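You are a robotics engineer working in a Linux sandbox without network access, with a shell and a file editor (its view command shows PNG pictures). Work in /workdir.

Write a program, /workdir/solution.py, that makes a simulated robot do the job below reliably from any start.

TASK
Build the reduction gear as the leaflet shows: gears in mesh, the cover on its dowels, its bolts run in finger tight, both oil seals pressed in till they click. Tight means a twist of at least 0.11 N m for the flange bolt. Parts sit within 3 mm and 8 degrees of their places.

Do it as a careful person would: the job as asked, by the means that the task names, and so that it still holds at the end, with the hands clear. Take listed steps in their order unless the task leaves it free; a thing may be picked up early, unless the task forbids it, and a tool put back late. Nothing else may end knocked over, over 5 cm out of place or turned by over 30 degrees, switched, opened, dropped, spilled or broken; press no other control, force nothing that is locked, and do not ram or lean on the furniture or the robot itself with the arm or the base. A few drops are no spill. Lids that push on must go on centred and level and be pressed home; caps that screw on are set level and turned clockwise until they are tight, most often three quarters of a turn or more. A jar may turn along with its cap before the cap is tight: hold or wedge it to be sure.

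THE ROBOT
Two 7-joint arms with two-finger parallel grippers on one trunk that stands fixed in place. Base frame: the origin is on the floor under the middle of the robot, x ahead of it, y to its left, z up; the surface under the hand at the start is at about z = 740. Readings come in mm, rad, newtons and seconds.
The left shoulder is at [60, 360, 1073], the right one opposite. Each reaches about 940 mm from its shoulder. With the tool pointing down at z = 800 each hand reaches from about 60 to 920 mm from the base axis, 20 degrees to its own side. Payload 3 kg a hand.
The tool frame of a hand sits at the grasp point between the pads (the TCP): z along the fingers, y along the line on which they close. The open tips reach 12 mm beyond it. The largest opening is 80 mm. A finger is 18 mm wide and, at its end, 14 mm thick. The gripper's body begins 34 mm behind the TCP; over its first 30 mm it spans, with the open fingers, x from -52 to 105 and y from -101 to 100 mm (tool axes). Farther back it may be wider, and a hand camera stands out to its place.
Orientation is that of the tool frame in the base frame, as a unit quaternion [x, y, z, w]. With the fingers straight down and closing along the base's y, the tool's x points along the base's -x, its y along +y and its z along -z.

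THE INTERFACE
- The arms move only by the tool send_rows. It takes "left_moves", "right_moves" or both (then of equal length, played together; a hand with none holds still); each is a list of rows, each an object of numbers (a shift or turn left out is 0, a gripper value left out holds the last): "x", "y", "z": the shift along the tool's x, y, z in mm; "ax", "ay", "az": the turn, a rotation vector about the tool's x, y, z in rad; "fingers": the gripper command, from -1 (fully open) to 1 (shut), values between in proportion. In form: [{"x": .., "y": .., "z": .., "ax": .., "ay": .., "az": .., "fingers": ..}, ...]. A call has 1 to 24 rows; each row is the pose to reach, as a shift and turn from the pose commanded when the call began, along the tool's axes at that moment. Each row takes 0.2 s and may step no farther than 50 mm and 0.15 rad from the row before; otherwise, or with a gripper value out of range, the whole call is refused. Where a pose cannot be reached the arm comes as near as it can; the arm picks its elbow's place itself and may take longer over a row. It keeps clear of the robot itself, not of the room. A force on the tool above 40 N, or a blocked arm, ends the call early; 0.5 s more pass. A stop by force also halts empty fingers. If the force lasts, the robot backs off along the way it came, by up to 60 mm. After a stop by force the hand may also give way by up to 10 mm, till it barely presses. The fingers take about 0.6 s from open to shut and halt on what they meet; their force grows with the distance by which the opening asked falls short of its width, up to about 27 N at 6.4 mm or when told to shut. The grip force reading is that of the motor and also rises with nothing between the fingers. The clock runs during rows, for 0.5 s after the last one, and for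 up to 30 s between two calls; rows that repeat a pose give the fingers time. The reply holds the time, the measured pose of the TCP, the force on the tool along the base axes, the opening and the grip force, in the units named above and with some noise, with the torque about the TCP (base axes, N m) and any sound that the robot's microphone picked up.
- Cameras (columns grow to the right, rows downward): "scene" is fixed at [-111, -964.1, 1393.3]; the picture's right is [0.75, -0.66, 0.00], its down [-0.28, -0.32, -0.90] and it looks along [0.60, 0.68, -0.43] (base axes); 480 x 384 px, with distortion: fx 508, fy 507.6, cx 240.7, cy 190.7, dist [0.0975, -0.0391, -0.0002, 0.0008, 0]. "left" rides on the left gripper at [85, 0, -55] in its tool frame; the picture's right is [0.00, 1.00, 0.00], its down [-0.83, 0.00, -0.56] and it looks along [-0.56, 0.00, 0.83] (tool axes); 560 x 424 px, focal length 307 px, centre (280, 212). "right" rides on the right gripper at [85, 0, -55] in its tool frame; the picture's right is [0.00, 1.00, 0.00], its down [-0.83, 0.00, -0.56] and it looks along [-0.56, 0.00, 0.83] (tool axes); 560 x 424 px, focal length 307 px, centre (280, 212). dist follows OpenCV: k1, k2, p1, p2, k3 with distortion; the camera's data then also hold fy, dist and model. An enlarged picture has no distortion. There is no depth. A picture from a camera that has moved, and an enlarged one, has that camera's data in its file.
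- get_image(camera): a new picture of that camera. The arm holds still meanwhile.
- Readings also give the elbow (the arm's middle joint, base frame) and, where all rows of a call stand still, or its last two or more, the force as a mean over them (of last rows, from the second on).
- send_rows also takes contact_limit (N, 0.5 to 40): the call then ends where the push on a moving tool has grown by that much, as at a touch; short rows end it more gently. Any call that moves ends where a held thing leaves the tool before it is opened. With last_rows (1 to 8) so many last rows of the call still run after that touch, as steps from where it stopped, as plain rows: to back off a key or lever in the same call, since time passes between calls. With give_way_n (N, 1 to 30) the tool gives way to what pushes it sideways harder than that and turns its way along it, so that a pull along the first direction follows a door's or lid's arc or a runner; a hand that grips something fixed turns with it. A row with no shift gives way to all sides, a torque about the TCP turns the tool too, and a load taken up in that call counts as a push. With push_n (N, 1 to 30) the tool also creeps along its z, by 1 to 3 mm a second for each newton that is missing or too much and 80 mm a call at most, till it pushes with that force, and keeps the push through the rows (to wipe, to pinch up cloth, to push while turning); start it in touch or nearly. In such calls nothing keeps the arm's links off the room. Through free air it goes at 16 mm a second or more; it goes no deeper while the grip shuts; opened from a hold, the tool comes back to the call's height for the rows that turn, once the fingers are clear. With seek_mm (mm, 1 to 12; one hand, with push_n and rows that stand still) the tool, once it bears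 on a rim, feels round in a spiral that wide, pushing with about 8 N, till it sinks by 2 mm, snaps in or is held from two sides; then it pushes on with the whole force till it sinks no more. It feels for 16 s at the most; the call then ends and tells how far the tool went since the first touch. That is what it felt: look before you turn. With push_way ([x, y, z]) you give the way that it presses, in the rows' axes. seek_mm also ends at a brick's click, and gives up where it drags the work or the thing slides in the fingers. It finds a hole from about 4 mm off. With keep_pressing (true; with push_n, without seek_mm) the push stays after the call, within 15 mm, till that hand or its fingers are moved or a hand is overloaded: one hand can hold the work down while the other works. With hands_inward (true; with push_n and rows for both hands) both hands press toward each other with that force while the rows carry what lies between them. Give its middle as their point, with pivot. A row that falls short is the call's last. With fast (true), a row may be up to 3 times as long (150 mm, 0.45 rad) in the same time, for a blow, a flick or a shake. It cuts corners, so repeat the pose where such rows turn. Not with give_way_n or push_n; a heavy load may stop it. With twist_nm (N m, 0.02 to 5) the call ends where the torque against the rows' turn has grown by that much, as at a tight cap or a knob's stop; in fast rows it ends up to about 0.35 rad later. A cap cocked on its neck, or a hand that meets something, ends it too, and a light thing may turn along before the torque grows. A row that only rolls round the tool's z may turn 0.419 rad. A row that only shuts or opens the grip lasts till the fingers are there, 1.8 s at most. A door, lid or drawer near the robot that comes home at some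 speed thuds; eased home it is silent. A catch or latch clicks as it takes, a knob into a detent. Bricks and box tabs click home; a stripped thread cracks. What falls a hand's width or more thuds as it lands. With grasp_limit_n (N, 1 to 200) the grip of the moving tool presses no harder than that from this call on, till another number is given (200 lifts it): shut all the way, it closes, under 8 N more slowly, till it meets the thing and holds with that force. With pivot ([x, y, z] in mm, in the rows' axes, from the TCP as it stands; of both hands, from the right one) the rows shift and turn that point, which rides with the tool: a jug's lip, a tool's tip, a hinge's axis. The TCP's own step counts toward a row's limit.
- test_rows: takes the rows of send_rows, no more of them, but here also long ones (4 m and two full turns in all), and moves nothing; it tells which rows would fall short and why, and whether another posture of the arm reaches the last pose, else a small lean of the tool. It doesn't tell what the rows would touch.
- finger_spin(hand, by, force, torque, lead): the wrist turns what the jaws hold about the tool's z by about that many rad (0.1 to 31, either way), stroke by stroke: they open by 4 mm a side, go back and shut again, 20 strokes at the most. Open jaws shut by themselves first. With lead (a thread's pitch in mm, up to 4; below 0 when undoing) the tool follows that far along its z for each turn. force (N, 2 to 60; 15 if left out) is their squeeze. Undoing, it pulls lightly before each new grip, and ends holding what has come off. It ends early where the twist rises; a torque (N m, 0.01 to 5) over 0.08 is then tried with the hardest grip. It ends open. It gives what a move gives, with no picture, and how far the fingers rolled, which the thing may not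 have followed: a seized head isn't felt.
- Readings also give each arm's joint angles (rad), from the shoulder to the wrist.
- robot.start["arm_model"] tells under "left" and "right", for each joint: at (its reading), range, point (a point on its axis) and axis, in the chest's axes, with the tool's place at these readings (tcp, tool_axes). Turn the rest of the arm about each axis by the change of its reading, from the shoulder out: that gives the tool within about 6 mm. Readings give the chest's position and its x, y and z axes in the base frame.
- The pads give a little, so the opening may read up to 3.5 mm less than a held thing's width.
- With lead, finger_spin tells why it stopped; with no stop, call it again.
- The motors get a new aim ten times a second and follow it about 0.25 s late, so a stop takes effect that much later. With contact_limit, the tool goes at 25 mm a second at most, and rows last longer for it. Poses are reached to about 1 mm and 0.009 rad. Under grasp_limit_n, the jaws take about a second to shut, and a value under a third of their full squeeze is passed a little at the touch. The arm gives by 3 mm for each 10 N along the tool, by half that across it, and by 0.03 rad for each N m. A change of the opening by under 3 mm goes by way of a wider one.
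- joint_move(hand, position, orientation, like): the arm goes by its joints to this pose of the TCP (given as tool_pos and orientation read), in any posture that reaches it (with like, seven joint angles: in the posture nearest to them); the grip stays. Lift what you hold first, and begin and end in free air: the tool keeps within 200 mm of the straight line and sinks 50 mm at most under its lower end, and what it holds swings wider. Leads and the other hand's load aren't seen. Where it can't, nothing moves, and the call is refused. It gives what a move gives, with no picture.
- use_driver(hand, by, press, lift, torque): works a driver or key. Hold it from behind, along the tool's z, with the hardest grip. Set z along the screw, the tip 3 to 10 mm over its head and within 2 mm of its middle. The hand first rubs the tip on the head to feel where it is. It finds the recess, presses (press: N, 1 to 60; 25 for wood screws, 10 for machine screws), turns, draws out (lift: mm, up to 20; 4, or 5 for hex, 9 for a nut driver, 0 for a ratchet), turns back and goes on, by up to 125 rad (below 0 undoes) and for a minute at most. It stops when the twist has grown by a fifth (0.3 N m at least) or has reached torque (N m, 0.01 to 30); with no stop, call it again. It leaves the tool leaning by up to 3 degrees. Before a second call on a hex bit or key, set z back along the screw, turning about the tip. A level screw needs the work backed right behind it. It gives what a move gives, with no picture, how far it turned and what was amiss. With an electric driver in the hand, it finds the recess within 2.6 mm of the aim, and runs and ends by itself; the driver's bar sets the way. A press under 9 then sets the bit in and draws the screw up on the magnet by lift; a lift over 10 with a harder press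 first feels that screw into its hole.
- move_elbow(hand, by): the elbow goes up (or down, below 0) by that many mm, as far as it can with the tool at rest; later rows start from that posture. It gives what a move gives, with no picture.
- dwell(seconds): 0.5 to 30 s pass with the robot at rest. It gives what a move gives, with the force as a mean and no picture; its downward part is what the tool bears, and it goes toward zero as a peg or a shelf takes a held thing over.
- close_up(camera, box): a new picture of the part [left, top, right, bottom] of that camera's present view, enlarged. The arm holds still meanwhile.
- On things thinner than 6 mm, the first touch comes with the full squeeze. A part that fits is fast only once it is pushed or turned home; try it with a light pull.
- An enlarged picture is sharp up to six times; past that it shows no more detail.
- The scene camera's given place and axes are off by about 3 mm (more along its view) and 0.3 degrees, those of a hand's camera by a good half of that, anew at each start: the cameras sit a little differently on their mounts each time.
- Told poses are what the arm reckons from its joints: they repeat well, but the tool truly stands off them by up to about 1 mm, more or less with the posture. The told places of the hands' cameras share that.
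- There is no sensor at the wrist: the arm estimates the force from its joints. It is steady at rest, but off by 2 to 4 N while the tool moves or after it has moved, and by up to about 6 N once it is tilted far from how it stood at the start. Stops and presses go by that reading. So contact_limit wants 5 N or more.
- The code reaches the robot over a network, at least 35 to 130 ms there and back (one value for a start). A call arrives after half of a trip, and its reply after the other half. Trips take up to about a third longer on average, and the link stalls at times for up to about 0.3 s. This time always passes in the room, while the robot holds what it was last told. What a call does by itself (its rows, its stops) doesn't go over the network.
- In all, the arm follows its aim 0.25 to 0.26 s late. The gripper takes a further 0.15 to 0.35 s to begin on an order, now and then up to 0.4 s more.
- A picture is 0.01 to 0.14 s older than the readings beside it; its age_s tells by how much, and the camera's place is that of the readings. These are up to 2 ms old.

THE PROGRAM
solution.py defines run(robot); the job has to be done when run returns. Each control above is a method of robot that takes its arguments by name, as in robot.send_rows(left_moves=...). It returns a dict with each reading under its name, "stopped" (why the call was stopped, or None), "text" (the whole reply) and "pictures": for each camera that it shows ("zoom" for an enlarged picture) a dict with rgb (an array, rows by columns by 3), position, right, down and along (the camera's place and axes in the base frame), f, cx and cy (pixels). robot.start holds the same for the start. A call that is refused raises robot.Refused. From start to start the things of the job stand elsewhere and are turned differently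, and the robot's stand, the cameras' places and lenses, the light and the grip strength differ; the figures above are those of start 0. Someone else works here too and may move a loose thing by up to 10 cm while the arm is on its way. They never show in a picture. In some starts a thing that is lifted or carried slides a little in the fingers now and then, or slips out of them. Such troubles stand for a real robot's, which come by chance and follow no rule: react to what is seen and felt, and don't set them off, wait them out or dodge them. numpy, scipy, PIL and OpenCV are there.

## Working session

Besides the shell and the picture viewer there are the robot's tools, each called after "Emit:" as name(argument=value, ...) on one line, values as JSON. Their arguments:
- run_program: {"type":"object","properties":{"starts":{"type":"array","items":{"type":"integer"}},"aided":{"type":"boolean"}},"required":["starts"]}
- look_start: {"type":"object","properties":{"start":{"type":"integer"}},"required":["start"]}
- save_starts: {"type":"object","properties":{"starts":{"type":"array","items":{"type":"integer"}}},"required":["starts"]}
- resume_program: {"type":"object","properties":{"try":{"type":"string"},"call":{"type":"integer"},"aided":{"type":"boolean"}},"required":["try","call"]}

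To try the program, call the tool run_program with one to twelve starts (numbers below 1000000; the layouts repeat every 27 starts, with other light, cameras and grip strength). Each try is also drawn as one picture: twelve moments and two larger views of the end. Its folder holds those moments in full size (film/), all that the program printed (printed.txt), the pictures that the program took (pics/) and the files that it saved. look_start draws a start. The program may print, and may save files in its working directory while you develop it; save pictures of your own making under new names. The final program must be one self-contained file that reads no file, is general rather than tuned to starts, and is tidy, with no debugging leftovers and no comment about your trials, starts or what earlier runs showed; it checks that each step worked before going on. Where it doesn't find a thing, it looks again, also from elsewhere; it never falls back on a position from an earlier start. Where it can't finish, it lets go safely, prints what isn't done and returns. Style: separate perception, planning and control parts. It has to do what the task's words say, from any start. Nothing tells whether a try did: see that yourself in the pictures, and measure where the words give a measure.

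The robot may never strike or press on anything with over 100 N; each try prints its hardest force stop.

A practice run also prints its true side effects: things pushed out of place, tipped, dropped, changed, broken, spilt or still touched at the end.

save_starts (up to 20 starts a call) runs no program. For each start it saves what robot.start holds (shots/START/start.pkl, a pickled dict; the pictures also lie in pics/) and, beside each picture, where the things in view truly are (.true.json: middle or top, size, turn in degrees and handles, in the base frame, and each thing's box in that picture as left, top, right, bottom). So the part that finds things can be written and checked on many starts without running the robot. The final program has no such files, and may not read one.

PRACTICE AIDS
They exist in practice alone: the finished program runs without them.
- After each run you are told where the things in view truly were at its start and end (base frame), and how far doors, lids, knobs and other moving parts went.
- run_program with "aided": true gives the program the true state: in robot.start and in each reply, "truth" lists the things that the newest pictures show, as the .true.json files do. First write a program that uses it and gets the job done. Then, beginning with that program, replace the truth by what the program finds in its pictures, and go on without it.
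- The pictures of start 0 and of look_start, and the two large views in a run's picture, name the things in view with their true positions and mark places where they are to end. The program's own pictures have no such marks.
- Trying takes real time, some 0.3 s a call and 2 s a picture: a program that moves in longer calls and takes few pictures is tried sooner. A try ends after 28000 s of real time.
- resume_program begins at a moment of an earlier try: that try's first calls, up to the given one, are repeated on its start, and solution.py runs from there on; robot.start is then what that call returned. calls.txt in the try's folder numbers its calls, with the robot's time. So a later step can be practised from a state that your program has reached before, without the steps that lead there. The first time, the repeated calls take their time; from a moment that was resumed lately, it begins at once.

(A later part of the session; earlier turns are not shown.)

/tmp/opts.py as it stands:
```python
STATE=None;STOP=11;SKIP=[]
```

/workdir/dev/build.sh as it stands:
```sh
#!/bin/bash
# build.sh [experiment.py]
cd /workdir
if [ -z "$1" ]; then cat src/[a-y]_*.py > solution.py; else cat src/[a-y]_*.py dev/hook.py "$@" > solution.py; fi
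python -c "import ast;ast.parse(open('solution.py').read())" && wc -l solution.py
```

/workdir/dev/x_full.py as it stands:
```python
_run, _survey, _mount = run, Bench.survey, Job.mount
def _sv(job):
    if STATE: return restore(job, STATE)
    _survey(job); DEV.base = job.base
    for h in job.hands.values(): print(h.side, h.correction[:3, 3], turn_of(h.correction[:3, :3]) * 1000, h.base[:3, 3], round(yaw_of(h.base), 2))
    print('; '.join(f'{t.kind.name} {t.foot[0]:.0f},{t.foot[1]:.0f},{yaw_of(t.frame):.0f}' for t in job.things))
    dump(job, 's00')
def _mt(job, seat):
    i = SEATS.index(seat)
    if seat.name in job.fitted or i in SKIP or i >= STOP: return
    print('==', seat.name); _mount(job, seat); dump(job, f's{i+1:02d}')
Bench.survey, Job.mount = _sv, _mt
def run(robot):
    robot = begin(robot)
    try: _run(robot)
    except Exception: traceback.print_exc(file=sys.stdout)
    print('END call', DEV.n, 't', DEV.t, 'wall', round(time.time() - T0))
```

```bash
cd /workdir; ls; wc -l src/*.py; cat dev/brief.sh; cat dev/go.sh; cat dev/x_inject.py
```

```text
dev
pics
runs
shots
solution.py
src
src_027
src_028
src_033
start0
   121 src/a_head.py
   237 src/b_shapes.py
    76 src/c_parts.py
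   319 src/d_vision.py
   232 src/e_survey.py
   495 src/f_plan.py
   142 src/g_control.py
   572 src/h_job.py
  2194 total
#!/bin/bash
# brief.sh RUNDIR [width]
grep -v -E "^  [0-9]+ (gap|stroke|push)|^STATE|^  v[0-9_]+ (refine|standing|held)|^     middle|^(left|right) \[|^base and| lower err [^j]*$|straighten" /workdir/runs/$1/log.txt | cut -c1-${2:-190}
#!/bin/bash
# go.sh STATE STOP [experiment]
cd /workdir; if [ "$1" = "-" ]; then S=None; else S="'/workdir/runs/$1.state'"; fi
echo "STATE=$S;STOP=$2;SKIP=[$SKIP]" > /tmp/opts.py; dev/build.sh /tmp/opts.py dev/x_full.py ${@:3}

_insert, _dropped, _mt2 = Job.insert, set(), Job.mount
def _ins(job, hand, seat, move):
    i = SEATS.index(seat)
    if i not in DROPS or i in _dropped or move.part.stray: return _insert(job, hand, seat, move)
    _dropped.add(i); load = hand.load
    rng = np.random.default_rng(int(abs(hand.place[0] * 10 + hand.place[1] * 100)) + i)
    goal = upright(apply(hand.base, (*seat.at, seat.entry + HOVER)), yaw_of(move.target)) @ inverse(load.held)
    scene = Scene(job.things); points = np.vstack([hand_points(round(hand.gap)), load.points])
    goal = within_reach(scene.raised(goal, points, 8), hand.sign, FULL_REACH)
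    frames = hand.rows_through(scene.route(hand.tool, goal, points, hand.sign, TABLE + 25), 30); n = len(frames)
    row = min(int(rng.integers(2, 12)), n - 3); frames = frames[:row + 3]
    rows = [dict(zip(ROW_KEYS, map(float, [*s[:3, 3], *turn_of(s[:3, :3])]))) for s in (inverse(hand.aim) @ f for f in frames)]
    for r in rows[row:]: r['fingers'] = float(1 - (load.grip.width + 14) / 40)
    hand.load = None
    hand.read(hand.call('send_rows', **{hand.side + '_moves': rows}))
    print('DROPPED', load.shape.name, 'row', row, 'of', n, 'from', move.part.foot, 'near', hand.place)
    raise Trouble('dropped on purpose')
def _mt3(job, seat):
    if any(name and name not in job.fitted for name in (seat.guide, seat.mate)): return
    try: _mt2(job, seat)
    except Trouble as t:
        print('FAILED', seat.name, t); dump(job, f'fail{SEATS.index(seat):02d}')
        for h in job.hands.values():
            if h.load is not None: job.free_hand(h)
Job.insert, Job.mount = _ins, _mt3
if not RUN_IN: Job.run_in = lambda job, seat: None
```

```bash
cd /workdir; cat src/a_head.py src/b_shapes.py src/c_parts.py
```

```text
"""Builds the two-stage reduction gear of the leaflet with two arms.

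The file has five parts: geometry, the shapes of the parts, perception, planning, control,
and the job that uses them. Lengths are in mm, angles in degrees unless a name says rad.
A pose is a 4x4 matrix; a part's own frame sits in the middle of its foot, with z up its axis.
"""
import re
from collections import Counter
from contextlib import suppress
from dataclasses import dataclass, field, replace
from functools import cached_property, lru_cache
from itertools import islice, product

import cv2
import numpy as np
from scipy.optimize import least_squares
from scipy.spatial.transform import Rotation

# ======================================================================================
# Geometry
# ======================================================================================

UP = np.array([0.0, 0.0, 1.0])


def pose(position=(0, 0, 0), rotation=None):
    result = np.eye(4)
    result[:3, 3] = position
    if rotation is not None:
        result[:3, :3] = rotation
    return result


def turn(vector_rad):
    return Rotation.from_rotvec(vector_rad).as_matrix()


def turn_of(rotation):
    return Rotation.from_matrix(rotation).as_rotvec()


def about_z(angle):
    return turn(UP * np.radians(angle))


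def upright(position, yaw=0.0):
    return pose(position, about_z(yaw))


def inverse(frame):
    return pose(-frame[:3, :3].T @ frame[:3, 3], frame[:3, :3].T)


def apply(frame, points):
    return np.asarray(points, float) @ frame[:3, :3].T + frame[:3, 3]


def shifted(frame, by):
    return pose(frame[:3, 3] + by, frame[:3, :3])


def turned(frame, rotation, pivot):
    """The frame after a rotation, given in the outer axes, about the point pivot."""
    return pose(pivot + rotation @ (frame[:3, 3] - pivot), rotation @ frame[:3, :3])


def unit(vectors):
    vectors = np.asarray(vectors, float)
    return vectors / np.maximum(np.linalg.norm(vectors, axis=-1, keepdims=True), 1e-12)


def wrap(angle, period=360.0):
    return (angle + period / 2) % period - period / 2


def heading(vector):
    return float(np.degrees(np.arctan2(vector[1], vector[0])))


def yaw_of(frame):
    return heading(frame[:3, 0])


def tilt_of(frame):
    return float(np.degrees(np.arccos(np.clip(frame[2, 2], -1, 1))))


def lies(frame):
    return tilt_of(frame) > 45


def level(angle):
    return np.array([np.cos(np.radians(angle)), np.sin(np.radians(angle)), 0.0])


def swing(start, end):
    """The shortest rotation that takes the direction start to the direction end."""
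    axis = np.cross(unit(start), unit(end))
    return turn(unit(axis) * np.arctan2(np.linalg.norm(axis), unit(start) @ unit(end)))


def levelled(frame):
    """The frame, turned about its origin till its axis is plumb or, if it lies, level."""
    axis = level(heading(frame[:3, 2])) if lies(frame) else UP
    return turned(frame, swing(frame[:3, 2], axis), frame[:3, 3])


def apart(a, b):
    """The level distance of two points."""
    return float(np.hypot(a[0] - b[0], a[1] - b[1]))


def corners_of(low, high):
    return np.array([(x, y, z) for x in (low[0], high[0]) for y in (low[1], high[1]) for z in (low[2], high[2])])


def span(reach, step):
    count = int(round(reach / step))
    return np.arange(-count, count + 1) * step


# ======================================================================================
# Shapes
# ======================================================================================

EDGE_STEP = 1.0
SKIN = 0.2


@dataclass
class Block:
    """An upright box with rounded corners and no bottom: the room that a thing takes up."""
    half: tuple
    radius: float
    top: float
    at: tuple = (0.0, 0.0)

    @property
    def bounds(self):
        return (*np.subtract(self.at, self.half), 0), (*np.add(self.at, self.half), self.top)

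    def outside(self, xy):
        """The level distance from its outline, below 0 within it."""
        excess = np.abs(xy - self.at) - self.half + self.radius
        return np.linalg.norm(np.maximum(excess, 0), axis=-1) + np.minimum(excess.max(axis=-1), 0) - self.radius

    def distance(self, points):
        side, above = self.outside(points[..., :2]), points[..., 2] - self.top
        return np.hypot(np.maximum(side, 0), np.maximum(above, 0)) + np.minimum(np.maximum(side, above), 0)


class ConvexBlock(Block):
    """A block whose outline is a convex polygon, with its corners listed counterclockwise."""

    def __init__(self, corners, top):
        corners = np.array(corners, float)
        half = np.ptp(corners, axis=0) / 2
        super().__init__(half, 0.0, top, corners.min(axis=0) + half)
        self.normals = unit(np.roll(corners, -1, axis=0) - corners)[:, ::-1] * (1, -1)
        self.offsets = np.sum(self.normals * corners, axis=1)

    def outside(self, xy):
        return (xy @ self.normals.T - self.offsets).max(axis=-1)


def disc(radius, top, at=(0.0, 0.0)):
    return Block((radius, radius), radius, top, tuple(at))


class Region:
    """A flat region with holes that answers which points lie well inside it."""

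    CELL = 0.1

    def __init__(self, outline, holes=()):
        self.low = np.min(outline, axis=0) - 1.0
        size = np.ceil((np.max(outline, axis=0) + 1.0 - self.low) / self.CELL).astype(int)
        mask = np.zeros(size[::-1], np.uint8)
        for polygon, value in [(outline, 1)] + [(hole, 0) for hole in holes]:
            cv2.fillPoly(mask, [np.round((polygon - self.low) / self.CELL).astype(np.int32)], value)
        self.mask = cv2.distanceTransform(mask, cv2.DIST_L2, 3) * self.CELL > SKIN + self.CELL

    def holds(self, u, v):
        column = np.clip((u - self.low[0]) / self.CELL + 0.5, 0, self.mask.shape[1] - 1)
        row = np.clip((v - self.low[1]) / self.CELL + 0.5, 0, self.mask.shape[0] - 1)
        return self.mask[row.astype(int), column.astype(int)]


def line_edge(start, end, step=EDGE_STEP):
    start, end = np.asarray(start, float), np.asarray(end, float)
    count = max(1, int(round(np.linalg.norm(end - start) / step)))
    shares = (np.arange(count)[:, None] + 0.5) / count
    return np.hstack([start + shares * (end - start), np.tile(unit(end - start), (count, 1))])


def ring_edge(at, radius, height):
    count = max(24, int(2 * np.pi * radius / EDGE_STEP))
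    angle = (np.arange(count) + 0.5) * 2 * np.pi / count
    cos, sin = np.cos(angle), np.sin(angle)
    return np.stack([at[0] + radius * cos, at[1] + radius * sin, np.full(count, height),
                     -sin, cos, np.zeros(count)], axis=1)


class Lathe:
    """A turned solid. Its profile lists (radius, height) up the outside and down the bore;
    a corner with a third entry of 0 shows no edge."""

    def __init__(self, profile, at=(0.0, 0.0)):
        self.at = np.array(at, float)
        self.profile = np.array([corner[:2] for corner in profile], float)
        self.marked = [len(corner) == 2 and corner[0] > 0 for corner in profile]
        section = self.profile.copy()
        section[section[:, 0] == 0, 0] = -1.0
        self.region = Region(section)
        radius, heights = self.profile[:, 0].max(), self.profile[:, 1]
        self.bounds = np.array([[*(self.at - radius), heights.min()],
                                [*(self.at + radius), heights.max()]])
        steps = {z for r, z in self.profile if r > self.profile[heights > z, 0].max(initial=-1) + 1.6}
        self.blocks = [disc(self.profile[heights >= z - 2, 0].max(), z, at) for z in sorted(steps)]

    def rounded(self):
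        return self

    def holds(self, points):
        radius = np.hypot(points[..., 0] - self.at[0], points[..., 1] - self.at[1])
        return self.region.holds(radius, points[..., 2])

    def edges(self, eye):
        found = [ring_edge(self.at, *corner)
                 for corner, marked in zip(self.profile, self.marked) if marked]
        toward = eye[:2] - self.at
        for (r0, z0), (r1, z1) in zip(self.profile[:-1], self.profile[1:]):
            if r0 == r1 and z1 - z0 > 2 and 0 < r0 < 0.8 * np.linalg.norm(toward):
                spread = np.degrees(np.arccos(r0 / np.linalg.norm(toward)))
                for side in (-spread, spread):
                    x, y = self.at + r0 * level(heading(toward) + side)[:2]
                    found.append(line_edge((x, y, z0), (x, y, z1)))
        return found


class Prism:
    """An upright solid with a polygon for its outline, and perhaps one for a bore."""

    def __init__(self, outline, low, high, bore=None, rims=None, posts=True):
        polygons = [outline] + ([] if bore is None else [bore])
        self.region = Region(outline, polygons[1:])
        self.bounds = np.array([[*outline.min(axis=0), low], [*outline.max(axis=0), high]])
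        half = np.ptp(outline, axis=0) / 2
        round_one = disc(np.linalg.norm(outline, axis=1).max(), high)
        self.blocks = [round_one if half[1] < 1.3 * half[0] else Block(half, half[0], high, self.bounds[0, :2] + half)]
        self.lines = []
        for polygon in polygons:
            for a, b in zip(polygon, np.roll(polygon, -1, axis=0)):
                self.lines += [line_edge((*a, z), (*b, z))
                               for z in ((low, high) if rims is None else rims)]
                if posts:
                    self.lines.append(line_edge((*a, low), (*a, high), EDGE_STEP / 2))

    def rounded(self):
        radius, (low, high) = 0.97 * self.blocks[0].radius, self.bounds[:, 2]
        return Lathe([(0, low), (radius, low), (radius, high), (0, high)])

    def holds(self, points):
        low, high = self.bounds[:, 2]
        return ((points[..., 2] > low + SKIN) & (points[..., 2] < high - SKIN)
                & self.region.holds(points[..., 0], points[..., 1]))

    def edges(self, eye):
        return self.lines


class Shape:
    """A part made of solids. period is the turn about its axis after which it looks the same
    (0 for a round part). A slim one is apt to lie on its side after a fall."""

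    def __init__(self, name, solids, period=0.0):
        self.name, self.solids, self.period = name, solids, period
        bounds = np.array([solid.bounds for solid in solids])
        self.low, self.high = bounds[:, 0].min(axis=0), bounds[:, 1].max(axis=0)
        self.height = self.high[2]
        self.radius = np.abs(bounds[:, :, :2]).max()
        self.middle, self.size = UP * self.height / 2, max(self.height / 2, self.radius)
        self.slim = self.height > 1.5 * self.radius
        self.blocks = [block for solid in solids for block in solid.blocks]

    @cached_property
    def rough(self):
        """The shape to look for after a fall: a slim one without teeth and flats, as it may have rolled."""
        return Shape(self.name, [solid.rounded() for solid in self.solids]) if self.slim else self

    @cached_property
    def sections(self):
        """A slim shape as a row of cylinders, each with its radius and the heights of its ends."""
        return [(max(r0, r1), z0, z1) for solid in self.rough.solids
                for (r0, z0), (r1, z1) in zip(solid.profile[:-1], solid.profile[1:]) if z1 > z0 + 1]

    @cached_property
    def body(self):
        """Some points spread through its material."""
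        points = np.random.default_rng(0).uniform(self.low, self.high, (400, 3))
        return points[np.any([solid.holds(points) for solid in self.solids], axis=0)][:20]

    def resting(self, place, frame):
        """The pose with the frame's attitude in which it rests on a level top, its middle over place."""
        rotation = levelled(frame)[:3, :3]
        middle = place + (self.radius * UP if lies(frame) else self.middle)
        return pose(middle - rotation @ self.middle, rotation)

    def hides(self, points, eye):
        """Which of the points it hides from the eye; all is in its own frame."""
        rays = unit(eye - points)
        safe = np.where(np.abs(rays) < 1e-9, 1e-9, rays)
        hidden = np.zeros(len(points), bool)
        for solid in self.solids:
            walls = (solid.bounds[:, None, :] - points) / safe
            enter = np.maximum(walls.min(axis=0).max(axis=1), 0.0)
            leave = walls.max(axis=0).min(axis=1)
            crossing = np.flatnonzero((leave > enter) & ~hidden)
            if len(crossing):
                length = (leave - enter)[crossing, None]
                shares = np.linspace(0, 1, int(np.clip(length.max() / 0.3, 8, 80))) ** 1.5
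                along = enter[crossing, None] + length * shares
                samples = points[crossing, None] + along[..., None] * rays[crossing, None]
                hidden[crossing] = solid.holds(samples).any(axis=1)
        return hidden

    def edges(self, eye):
        """Points and directions of the edges that show from the eye."""
        edges = np.vstack([edge for solid in self.solids for edge in solid.edges(eye)])
        edges = edges[~self.hides(edges[:, :3], eye)]
        return edges[:, :3], edges[:, 3:]


@dataclass(eq=False)
class Furniture:
    """Something that only stands about; a rack has slots, each with the shape that it holds."""
    name: str
    blocks: list
    slots: tuple = ()


def hexagon(across_flats, first_corner=30.0):
    radius = across_flats / np.sqrt(3)
    return np.array([radius * level(first_corner + 60 * k)[:2] for k in range(6)])


def cogs(count, flank):
    """The outline of a gear with a tooth on the x axis; flank lists (radius, half thickness)."""
    tooth = [(r, -w) for r, w in flank] + [(r, w) for r, w in flank[::-1]]
    return np.array([r * level(360 * k / count + np.degrees(w / r))[:2]
                     for k in range(count) for r, w in tooth])


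def hull_of_discs(discs):
    points = np.vstack([ring_edge(at, radius, 0)[::3, :2] for at, radius in discs])
    return cv2.convexHull(points.astype(np.float32))[:, 0].astype(float)


TABLE = 740.0
BASE_HEIGHT = 24.0
POCKET_DEPTH = 5.0

# Places on the housing's base, seen from its middle pocket, with z = 0 on its face.
AXES = {"input": (0.0, 38.3), "middle": (0.0, 0.0), "output": (0.0, -38.3)}
DOWEL_HOLES = {"left": (0.0, 71.5), "near": (-44.0, -20.0)}
BOLT_HOLES = {"right": (0.0, -82.3), "near": (-37.5, 30.0), "far": (37.5, 30.0)}
GEAR_TEETH, PINION_TEETH = 26, 12

GEAR_OUTLINE = cogs(GEAR_TEETH, [(23.5, 1.75), (26.0, 1.3), (27.8, 0.5)])
PINION_OUTLINE = cogs(PINION_TEETH, [(9.5, 1.3), (12.0, 1.3), (13.8, 0.45)])

BASE = Shape("base", [Lathe([(r + 0.5, -3, 0), (r + 1.5, -1, 0), (r + 0.5, 0, 0), (r, 0), (r, -3, 0)], at)
                      for places, r in ((AXES, 16.1), (DOWEL_HOLES, 4.05), (BOLT_HOLES, 4.05))
                      for at in places.values()], 360)
SLAB = Shape("face of the base", [Prism(hull_of_discs([((0, -20), 65), ((0, 20), 65)]), -BASE_HEIGHT, 0)])
BEARING = Shape("bearing", [Lathe([
    (15.3, 0, 0), (16, 0.8), (16, 9.25), (15.3, 10), (13.15, 9.25), (8.85, 9.25), (6.85, 10),
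    (6.15, 9.25), (6.15, 0.8), (6.85, 0, 0)])])
GEAR = Shape("gear", [
    Prism(GEAR_OUTLINE, 0, 12, rims=[12], posts=False),
    Prism(hull_of_discs([((0, 0), 10.7)]), 12, 15, hexagon(14.4, 0), rims=[15], posts=False)], 180)
SLEEVE = Shape("sleeve", [Lathe([
    (8.9, 0.5), (8.9, 14.5), (8.5, 15), (6.65, 15), (6.25, 14.5), (6.25, 0.5)])])
SEAL = Shape("seal", [Lathe([
    (12.2, 0, 0), (13, 0.8), (13, 9.2), (12.2, 10), (7.45, 10), (6.6, 9.2), (6.6, 0.8)])])
DOWEL = Shape("dowel", [Lathe([(0, 0), (3, 0, 0), (4, 1.5), (4, 26.5), (3, 28), (0, 28)])])
BOLT = Shape("bolt", [
    Lathe([(0, 0), (3, 0, 0), (3.7, 1), (3.7, 58, 0), (8.6, 58, 0), (8.6, 59.2), (8.55, 60.2), (0, 60.2)]),
    Prism(hexagon(13), 60.2, 70, rims=[70])], 60)
JOURNAL = [(0, 0), (4.5, 0, 0), (6, 2), (6, 10, 0)]
OUTPUT_SHAFT = Shape("output shaft", [
    Lathe(JOURNAL + [(10, 10), (10, 12.5), (6, 12.5, 0), (6, 25.5), (6, 85.8), (4.45, 87.8), (0, 87.8)]),
    Prism(hexagon(14, 0), 12.5, 22.5, rims=[12.5])], 60)
SHORT_PINION = Shape("short pinion shaft", [
    Lathe(JOURNAL + [(8, 10, 0), (8, 24.5, 0), (9.4, 24.5, 0), (9.4, 27.5), (6, 27.5, 0), (6, 41.2),
                     (6, 50.8), (4.45, 52.8), (0, 52.8)]),
    Prism(PINION_OUTLINE, 12.5, 24.5, posts=False),
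    Prism(hexagon(14, 15), 27.5, 38)], 60)
LONG_PINION = Shape("long pinion shaft", [
    Lathe(JOURNAL + [(8.1, 10), (8.1, 42.5), (6, 42.5), (6, 85.8), (4.45, 87.8), (0, 87.8)]),
    Prism(PINION_OUTLINE, 27.5, 39.5, posts=False)], 30)
COVER = Shape("cover", [
    Prism(hull_of_discs([(AXES["input"], 24.5), (AXES["middle"], 35), (AXES["output"], 35)]),
          0, 52, rims=[52], posts=False),
    Lathe([(0, 52), (14, 52, 0), (14, 70.9), (13, 71.9, 0), (0, 71.9)]),
    *[Lathe([(17.4, 52, 0), (17.4, 60.45), (13.28, 60.45), (13.28, 56.5, 0), (7.2, 56.5), (7.2, 52, 0)], AXES[axis])
      for axis in ("input", "output")],
    *[Lathe([(9.35, 0, 0), (9.35, 52), (4.55, 52), (4.55, 0, 0)], at) for at in BOLT_HOLES.values()],
    *[Lathe([(9.4, 0, 0), (9.4, 13.4), (4.35, 13.4), (4.35, 0, 0)], at) for at in DOWEL_HOLES.values()]], 360)
TEETH = {GEAR: GEAR_TEETH, SHORT_PINION: PINION_TEETH, LONG_PINION: PINION_TEETH}
HEX_CORNER = {OUTPUT_SHAFT: 0.0, SHORT_PINION: 15.0}
FLATS = {GEAR: Shape("bore of the gear", [Prism(hexagon(14.4, 0), 12, 15, rims=[15], posts=False)], 60),
         SHORT_PINION: Shape("flats of the pinion", [SHORT_PINION.solids[2], Lathe([(0, 38), (6, 38, 0), (6, 51.8, 0), (0, 51.8)])], 60)}

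BASE_FLANK = [(9, -90), (35, -61), (54, -25), (55.5, -19), (49, 31), (46, 38), (9, 79)]
FIXTURE = Furniture("fixture", [Block((84.5, 117.5), 5, 10.5), *[disc(5, 16, at) for at in product((-72, 72), (-105, 105))]])
MOUNT = Furniture("base and its clamps", [
    ConvexBlock([(0, -94), *BASE_FLANK, (0, 84), *[(-x, y) for x, y in BASE_FLANK[::-1]]], 0),
    Block((13, 9), 3, 9, (-62, 5)), Block((13, 9), 3, 9, (62, -20.5))])
SHAFT_RACK = Furniture("shaft rack", [Block((25.5, 95.5), 4, 14)],
                       ((LONG_PINION, 62), (OUTPUT_SHAFT, 0), (SHORT_PINION, -62)))
BOLT_RACK = Furniture("bolt rack", [Block((22, 70), 4, 34)], ((BOLT, 48), (BOLT, 0), (BOLT, -48)))
DOWEL_RACK = Furniture("dowel rack", [Block((20, 40), 4, 12.5)], ((DOWEL, 22), (DOWEL, -22)))
RACKS = (BOLT_RACK, DOWEL_RACK, SHAFT_RACK)
RACK_FLOOR = 4.0
LEAFLET = Furniture("leaflet", [Block((100, 215), 0, top, (100 + 0.55 * (top - 20), 0)) for top in range(20, 290, 20)])


def finger_boxes(gap, margin=0.0):
    """The two fingers as boxes (low corner, high corner) in the tool's frame."""
    boxes = [np.sort([(-half_x, side * (gap / 2 + inner), back), (half_x, side * (gap / 2 + outer), front)], axis=0)
             for half_x, inner, outer, back, front in ((9, 0, 14.5, -6, 12), (10.5, 6, 20.5, -16, -6), (11.5, 7, 26.5, -34, -16))
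             for side in (-1, 1)]
    return [box + np.array([[-margin], [margin]]) for box in boxes]
```

```bash
cd /workdir; cat src/d_vision.py
```

```text
# ======================================================================================
# Perception: pictures and edge fitting
# ======================================================================================

_SIN, _COS = np.sin(np.radians(34.2)), np.cos(np.radians(34.2))
CAMERA_MOUNT = pose((85, 0, -55), np.array([[0, -_COS, -_SIN], [1, 0, 0], [0, -_SIN, _COS]]))
PICTURE_SIZE = np.array([560.0, 424.0])
PICTURE_FOCAL = 307.4
EDGE_CONTRAST = 2.0
DIRECTIONS = 8


def sample(image, pixels):
    pixels = np.asarray(pixels, np.float32)
    count = pixels.size // 2
    rows = np.resize(pixels, (count // 1024 + 1, 1024, 2))
    values = cv2.remap(image, rows, None, cv2.INTER_LINEAR, borderValue=0)
    return values.reshape(-1, *image.shape[2:])[:count].reshape(pixels.shape[:-1] + image.shape[2:])


def ramp(values, low, high):
    return np.clip((values - low) / (high - low), 0, 1)


def saturate(squared_slope, contrast=EDGE_CONTRAST):
    return squared_slope / (squared_slope + contrast ** 2)


def sheen(warmth):
    """The table's own warmth at each pixel: it grows smoothly toward the reflection of a lamp."""
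    small = cv2.resize(warmth, None, fx=0.25, fy=0.25, interpolation=cv2.INTER_AREA)
    ground = np.zeros_like(small)
    for _ in range(8):
        bare = cv2.erode((small < ground + 0.05).astype(np.float32), np.ones((3, 3)))
        ground = cv2.GaussianBlur(small * bare, (0, 0), 6) / (cv2.GaussianBlur(bare, (0, 0), 6) + 0.003)
    return cv2.resize(ground, warmth.shape[::-1])


class View:
    """One picture of a hand camera, with the poses of the camera and the tool."""

    def __init__(self, picture, correction=np.eye(4), gap=80.0):
        axes = np.array([picture["right"], picture["down"], picture["along"]], float).T
        self.told = pose(picture["position"], Rotation.from_matrix(axes).as_matrix())
        self.tool = self.told @ inverse(CAMERA_MOUNT)
        self.camera = self.told @ correction
        self.gap = gap
        self.rgb = np.asarray(picture["rgb"])
        self.focal = float(picture["f"])
        self.centre = np.array([picture["cx"], picture["cy"]]) - 0.5
        self.size = np.array(self.rgb.shape[1::-1])
        self._slopes, self._maps = {}, {}

    @property
    def eye(self):
        return self.camera[:3, 3]

    def project(self, points):
        local = (points - self.eye) @ self.camera[:3, :3]
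        return self.centre + self.focal * local[..., :2] / np.maximum(local[..., 2:], 1.0)

    def on_plane(self, pixels, height):
        flat = (np.asarray(pixels, float) - self.centre) / self.focal
        rays = np.concatenate([flat, np.ones_like(flat[..., :1])], axis=-1) @ self.camera[:3, :3].T
        return self.eye + rays * (height - self.eye[2]) / rays[..., 2:]

    def scale(self, point):
        """Pixels per mm at the point."""
        return self.focal / max((point - self.eye) @ self.camera[:3, 2], 1.0)

    def contains(self, pixels, border=4):
        return np.all((pixels > border) & (pixels < self.size - 1 - border), axis=-1)

    @cached_property
    def tones(self):
        """How surely each pixel has each tone. Hues count from the table's, which shade leaves alone."""
        red, green, blue = np.moveaxis(np.log(cv2.GaussianBlur(self.rgb.astype(np.float32), (0, 0), 0.7) + 5), -1, 0)
        warmth, tint = red - blue, green - (red + blue) / 2
        bare = warmth < np.percentile(warmth, 10) + 0.08
        warmth, tint = warmth - np.median(warmth[bare]), tint - np.median(tint[bare])
        thing, warm = ramp(warmth - sheen(warmth), 0.05, 0.11), ramp(warmth, 0.58, 0.66)
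        return {"table": 1 - thing, "thing": thing, "grey": thing * (1 - ramp(warmth, 0.36, 0.44)),
                "cream": ramp(warmth, 0.29, 0.35) * (1 - warm), "copper": warm * ramp(tint, -0.1, -0.06),
                "brass": ramp(warmth, 0.4, 0.52) * ramp(tint, 0.01, 0.05), "red": warm * ramp(-tint, 0.04, 0.08)}

    @cached_property
    def free_pixels(self):
        """A mask of the pixels that the open fingers leave free."""
        mask = np.ones(self.rgb.shape[:2], np.float32)
        for low, high in finger_boxes(self.gap, 1.5):
            corners = self.project(apply(self.tool, corners_of(low, high)))
            cv2.fillConvexPoly(mask, cv2.convexHull(np.round(corners).astype(np.int32)), 0)
        return mask

    def covers(self, point, radius):
        """Whether a thing of that radius at the point would show whole."""
        return bool(sample(self.free_pixels, self.project(point + ring_edge((0, 0), radius, 0)[::5, :3])).min() > 0.99)

    def changes(self, before):
        """How surely each pixel has changed since an earlier view from about the same place."""
        pixels = np.stack(np.meshgrid(*map(np.arange, self.size)), axis=-1)
        earlier = before.project(self.on_plane(pixels, TABLE + 15))
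        now, then = (np.log(cv2.GaussianBlur(view.rgb.astype(np.float32), (0, 0), 0.9) + 15) for view in (self, before))
        then, seen = sample(then, earlier), self.free_pixels * sample(before.free_pixels, earlier) > 0.99
        then += np.median((now - then)[seen], axis=0)
        near = np.ones((3, 3))
        excess = np.maximum(now - cv2.dilate(then, near), cv2.erode(then, near) - now).max(axis=2)
        return ramp(excess, 0.06, 0.16) * seen

    def normals(self, points, directions):
        along = unit(self.project(points + 0.1 * directions) - self.project(points))
        return np.stack([along[..., 1], -along[..., 0]], axis=-1)

    def slopes(self, blur=1.1):
        """The structure tensor (xx, xy, yy) of the picture, with its dark tones lifted."""
        if blur not in self._slopes:
            tones = (255 * (self.rgb / 255.0) ** 0.7).astype(np.float32)
            smooth = cv2.GaussianBlur(tones, (0, 0), blur)
            dx, dy = (cv2.Sobel(smooth, cv2.CV_32F, *order, scale=0.125) for order in ((1, 0), (0, 1)))
            self._slopes[blur] = np.stack([(a * b).mean(axis=2) for a, b in ((dx, dx), (dx, dy), (dy, dy))], axis=-1)
        return self._slopes[blur]

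    def edge_maps(self, slack):
        """How surely an edge lies within slack pixels: a map for each direction of its normal, one under the other."""
        if slack not in self._maps:
            xx, xy, yy = np.moveaxis(self.slopes(), -1, 0)
            maps = []
            for angle in np.arange(DIRECTIONS) * np.pi / DIRECTIONS:
                cos, sin = np.float32(np.cos(angle)), np.float32(np.sin(angle))
                across = np.maximum(xx * cos * cos + 2 * xy * cos * sin + yy * sin * sin, 0)
                sureness = saturate(across) * (across / (xx + yy + 1e-6)) ** 4
                if slack:
                    disc = cv2.getStructuringElement(cv2.MORPH_ELLIPSE, (2 * slack + 1,) * 2)
                    sureness = cv2.GaussianBlur(cv2.dilate(sureness, disc), (0, 0), 0.5 * slack + 0.3)
                maps.append(np.pad(sureness[1:-1, 1:-1], 1))
            self._maps[slack] = np.vstack(maps)
        return self._maps[slack]

    def nearest_edges(self, pixels, normals, reach):
        """For each pixel, how far along its normal the likeliest edge lies, and how sure it is."""
        offsets = span(reach + 0.5, 0.5)
        tensor = sample(self.slopes(), pixels[:, None] + offsets[:, None] * normals[:, None])
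        xx, xy, yy = np.moveaxis(tensor, -1, 0)
        nx, ny = normals[:, :1], normals[:, 1:]
        across = np.maximum(xx * nx * nx + 2 * xy * nx * ny + yy * ny * ny, 0)
        sureness = (saturate(across) * (across / (xx + yy + 1e-6)) ** 3)[:, 1:-1]
        slope = np.sqrt(across)
        sureness *= (slope[:, 1:-1] >= slope[:, :-2]) & (slope[:, 1:-1] > slope[:, 2:])
        merit = sureness * slope[:, 1:-1] ** 0.3 * np.exp(-(offsets[1:-1] / reach) ** 2)
        rows, best = np.arange(len(pixels)), merit.argmax(axis=1)
        weights = slope[rows[:, None], np.clip(best[:, None] + np.arange(-1, 4), 0, len(offsets) - 1)]
        weights = weights - weights.min(axis=1, keepdims=True) + 1e-9
        fine = (weights @ np.arange(-2, 3)) / weights.sum(axis=1)
        return offsets[best + 1] + 0.5 * fine, sureness[rows, best]


def finger_shadow(view, points):
    """Which of the points the fingers hide from the camera."""
    to_tool = inverse(view.tool)
    local, eye = apply(to_tool, points), apply(to_tool, view.eye)
    rays = np.where(np.abs(eye - local) < 1e-9, 1e-9, eye - local)
    hidden = np.zeros(len(points), bool)
    for box in finger_boxes(view.gap, 0.5):
        walls = (box[:, None, :] - local) / rays
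        enter, leave = walls.min(axis=0).max(axis=1), walls.max(axis=0).min(axis=1)
        hidden |= leave > np.maximum(enter, 0)
    return hidden


def visible_edges(view, shape, frame, others=()):
    """The edges of the shape at that pose which show in the view, in the shape's frame."""
    points, directions = shape.edges(apply(inverse(frame), view.eye))
    outer = apply(frame, points)
    sight = unit(outer - view.eye)
    shown = view.contains(view.project(outer)) & ~finger_shadow(view, outer)
    shown &= np.abs(np.sum(sight * (directions @ frame[:3, :3].T), axis=1)) < 0.98
    for other, place in others:
        to_other = inverse(place)
        shown[shown] = ~other.hides(apply(to_other, outer[shown]), apply(to_other, view.eye))
    return points[shown], directions[shown]


def edge_scores(view, points, directions, frames, shifts, slack):
    """For each of the poses at each of the shifts, the mean sureness that the edges lie where it puts them."""
    pick = np.unique(np.linspace(0, len(points) - 1, 250 if len(shifts) < 500 else 100).astype(int))
    moves = np.float32(shifts @ view.camera[:3, :3]).T[:, :, None]
    (left, top), height, scores = np.float32(view.centre), len(view.rgb), []
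    for frame in frames:
        outer = apply(frame, points[pick])
        normals = view.normals(outer, directions[pick] @ frame[:3, :3].T)
        bins = np.round(np.arctan2(normals[:, 1], normals[:, 0]) * DIRECTIONS / np.pi) % DIRECTIONS
        x, y, z = moves + np.float32(apply(inverse(view.camera), outer)).T[:, None]
        scale = view.focal / np.maximum(z, 1)
        rows = np.clip(top + y * scale, 0, height - 1) + np.float32(bins * height)
        scores.append(cv2.remap(view.edge_maps(slack), left + x * scale, rows, cv2.INTER_NEAREST).mean(axis=1))
    return np.array(scores)


@dataclass
class Fit:
    """A pose of a shape, and the share of its edges that the pictures bear out."""
    frame: np.ndarray
    score: float


@dataclass
class Belief:
    """What is known of a pose beforehand: the spread of the shift of the point pivot (mm) and
    of the turn about it (degrees), along the columns of axes."""
    frame: np.ndarray
    shift: tuple
    twist: tuple
    pivot: np.ndarray = field(default_factory=lambda: np.zeros(3))
    axes: np.ndarray = field(default_factory=lambda: np.eye(3))


def refine(views, shape, frame, belief, others=(), reaches=(6, 4, 3, 2, 2, 2)):
    """Moves the pose till the shape's edges lie on those of the pictures."""
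    spread = np.concatenate([belief.shift, np.radians(belief.twist)])
    whiten = np.kron(np.eye(2), belief.axes.T) / spread[:, None]
    edges, score = [], 0.0
    for index, reach in enumerate(reaches):
        if index in (0, 3):
            edges = [visible_edges(view, shape, frame, others) for view in views]
        pivot = apply(frame, belief.pivot)
        drift = np.concatenate([pivot - apply(belief.frame, belief.pivot),
                                turn_of(frame[:3, :3] @ belief.frame[:3, :3].T)])
        normal, pull = whiten.T @ whiten, -whiten.T @ whiten @ drift
        support = []
        for view, (points, directions) in zip(views, edges):
            if len(points) < 12:
                continue
            outer = apply(frame, points)
            pixels = view.project(outer)
            normals = view.normals(outer, directions @ frame[:3, :3].T)
            offsets, sureness = view.nearest_edges(pixels, normals, reach)
            lever = np.stack([np.sum((view.project(outer + 0.01 * axis) - pixels) * normals, axis=1)
                              for axis in np.eye(3)], axis=1) / 0.01
            rows = np.hstack([lever, np.cross(outer - pivot, lever)])
            weights = sureness / (1 + (offsets / (0.5 * reach)) ** 2) * min(1.0, 100 / len(points))
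            normal += rows.T @ (rows * weights[:, None])
            pull += rows.T @ (offsets * weights)
            support.append(sureness * np.exp(-(offsets / 2.0) ** 2))
        if not support:
            return Fit(frame, 0.0)
        step = np.linalg.solve(normal, pull)
        frame = shifted(turned(frame, turn(step[3:]), pivot), step[:3])
        score = float(np.concatenate(support).mean())
    return Fit(frame, score)


def best_fit(views, shape, frames, shifts, step, belief, others=(), tries=3):
    """Scores each of the poses at each of the shifts, which lie about step mm apart, and refines the best few."""
    scores = np.zeros((len(frames), len(shifts)))
    for view in views:
        points, directions = visible_edges(view, shape, belief.frame, others)
        if len(points) >= 12:
            slack = int(0.4 * step * view.scale(apply(belief.frame, belief.pivot)))
            scores += edge_scores(view, points, directions, frames, shifts, slack)
    marks = [(0, 0, 0), (0, 0, shape.height), (shape.radius * bool(shape.period), 0, 0)]
    fits, tried = [], []
    for index in np.argsort(-scores, axis=None)[:3000]:
        frame = shifted(frames[index // len(shifts)], shifts[index % len(shifts)])
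        if all(np.linalg.norm(apply(frame, marks) - other, axis=1).max() >= 2.5 * step for other in tried):
            fits.append(refine(views, shape, frame, belief, others))
            tried.append(apply(frame, marks))
        if len(fits) == tries:
            break
    return max(fits, key=lambda fit: fit.score)


def level_shifts(reach, step):
    return np.array([(x, y, 0) for x in span(reach, step) for y in span(reach, step) if np.hypot(x, y) <= reach + step / 2])


def spun(frame, yaws):
    """The frame, turned about its axis by each of the yaws."""
    return [frame @ upright((0, 0, 0), yaw) for yaw in yaws]


def box_points(shape, frame, margin=0.0):
    """Points round the shape at that pose, to frame a picture of it."""
    low, high = shape.low - margin, shape.high + margin
    if shape.period < 360:
        return apply(frame, np.vstack([ring_edge((0, 0), high[0], z)[::4, :3] for z in (low[2], high[2])]))
    return apply(frame, corners_of(low, high))


def picture_box(camera, points):
    """The part of the camera's view to enlarge so that it shows the points."""
    local = apply(inverse(camera), points)
    pixels = np.clip(PICTURE_SIZE / 2 + PICTURE_FOCAL * local[:, :2] / np.maximum(local[:, 2:], 1.0), 0, PICTURE_SIZE)
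    low, high = pixels.min(axis=0), pixels.max(axis=0)
    half = np.clip(((high - low) / PICTURE_SIZE).max(), 1 / 5.95, 1.0) * PICTURE_SIZE / 2
    middle = np.clip((low + high) / 2, half, PICTURE_SIZE - half)
    return [float(value) for value in (*(middle - half), *(middle + half))]


def calibrate(views, base):
    """Finds how the camera truly sits on its mount from views of the base, whose pose is known
    roughly. Returns the camera's correction and the base's pose, or None."""
    belief = Belief(base, (9, 9, 5), (1, 1, 4))
    fits = [best_fit([view], BASE, spun(base, span(3, 1)), level_shifts(9, 1), 1, belief) for view in views]
    seen = [(view.told, inverse(view.camera) @ fit.frame) for view, fit in zip(views, fits) if fit.score > 0.5]
    if len(seen) < 3:
        return None

    def unpack(x):
        return pose(x[:3], turn(np.radians(x[3:6]))), base @ upright(x[6:9], x[9])

    def misfit(x):
        correction, place = unpack(x)
        errors = [x[:6] / (2, 2, 2, 0.3, 0.3, 0.3), [(place[2, 3] - TABLE - BASE_HEIGHT) / 0.6]]
        for told, relative in seen:
            error = inverse(place) @ told @ correction @ relative
            errors += [error[:3, 3] / (0.2, 0.2, 0.3), turn_of(error[:3, :3]) / (0.005, 0.005, 0.0007)]
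        return np.concatenate(errors)

    return unpack(least_squares(misfit, np.zeros(10)).x)
```

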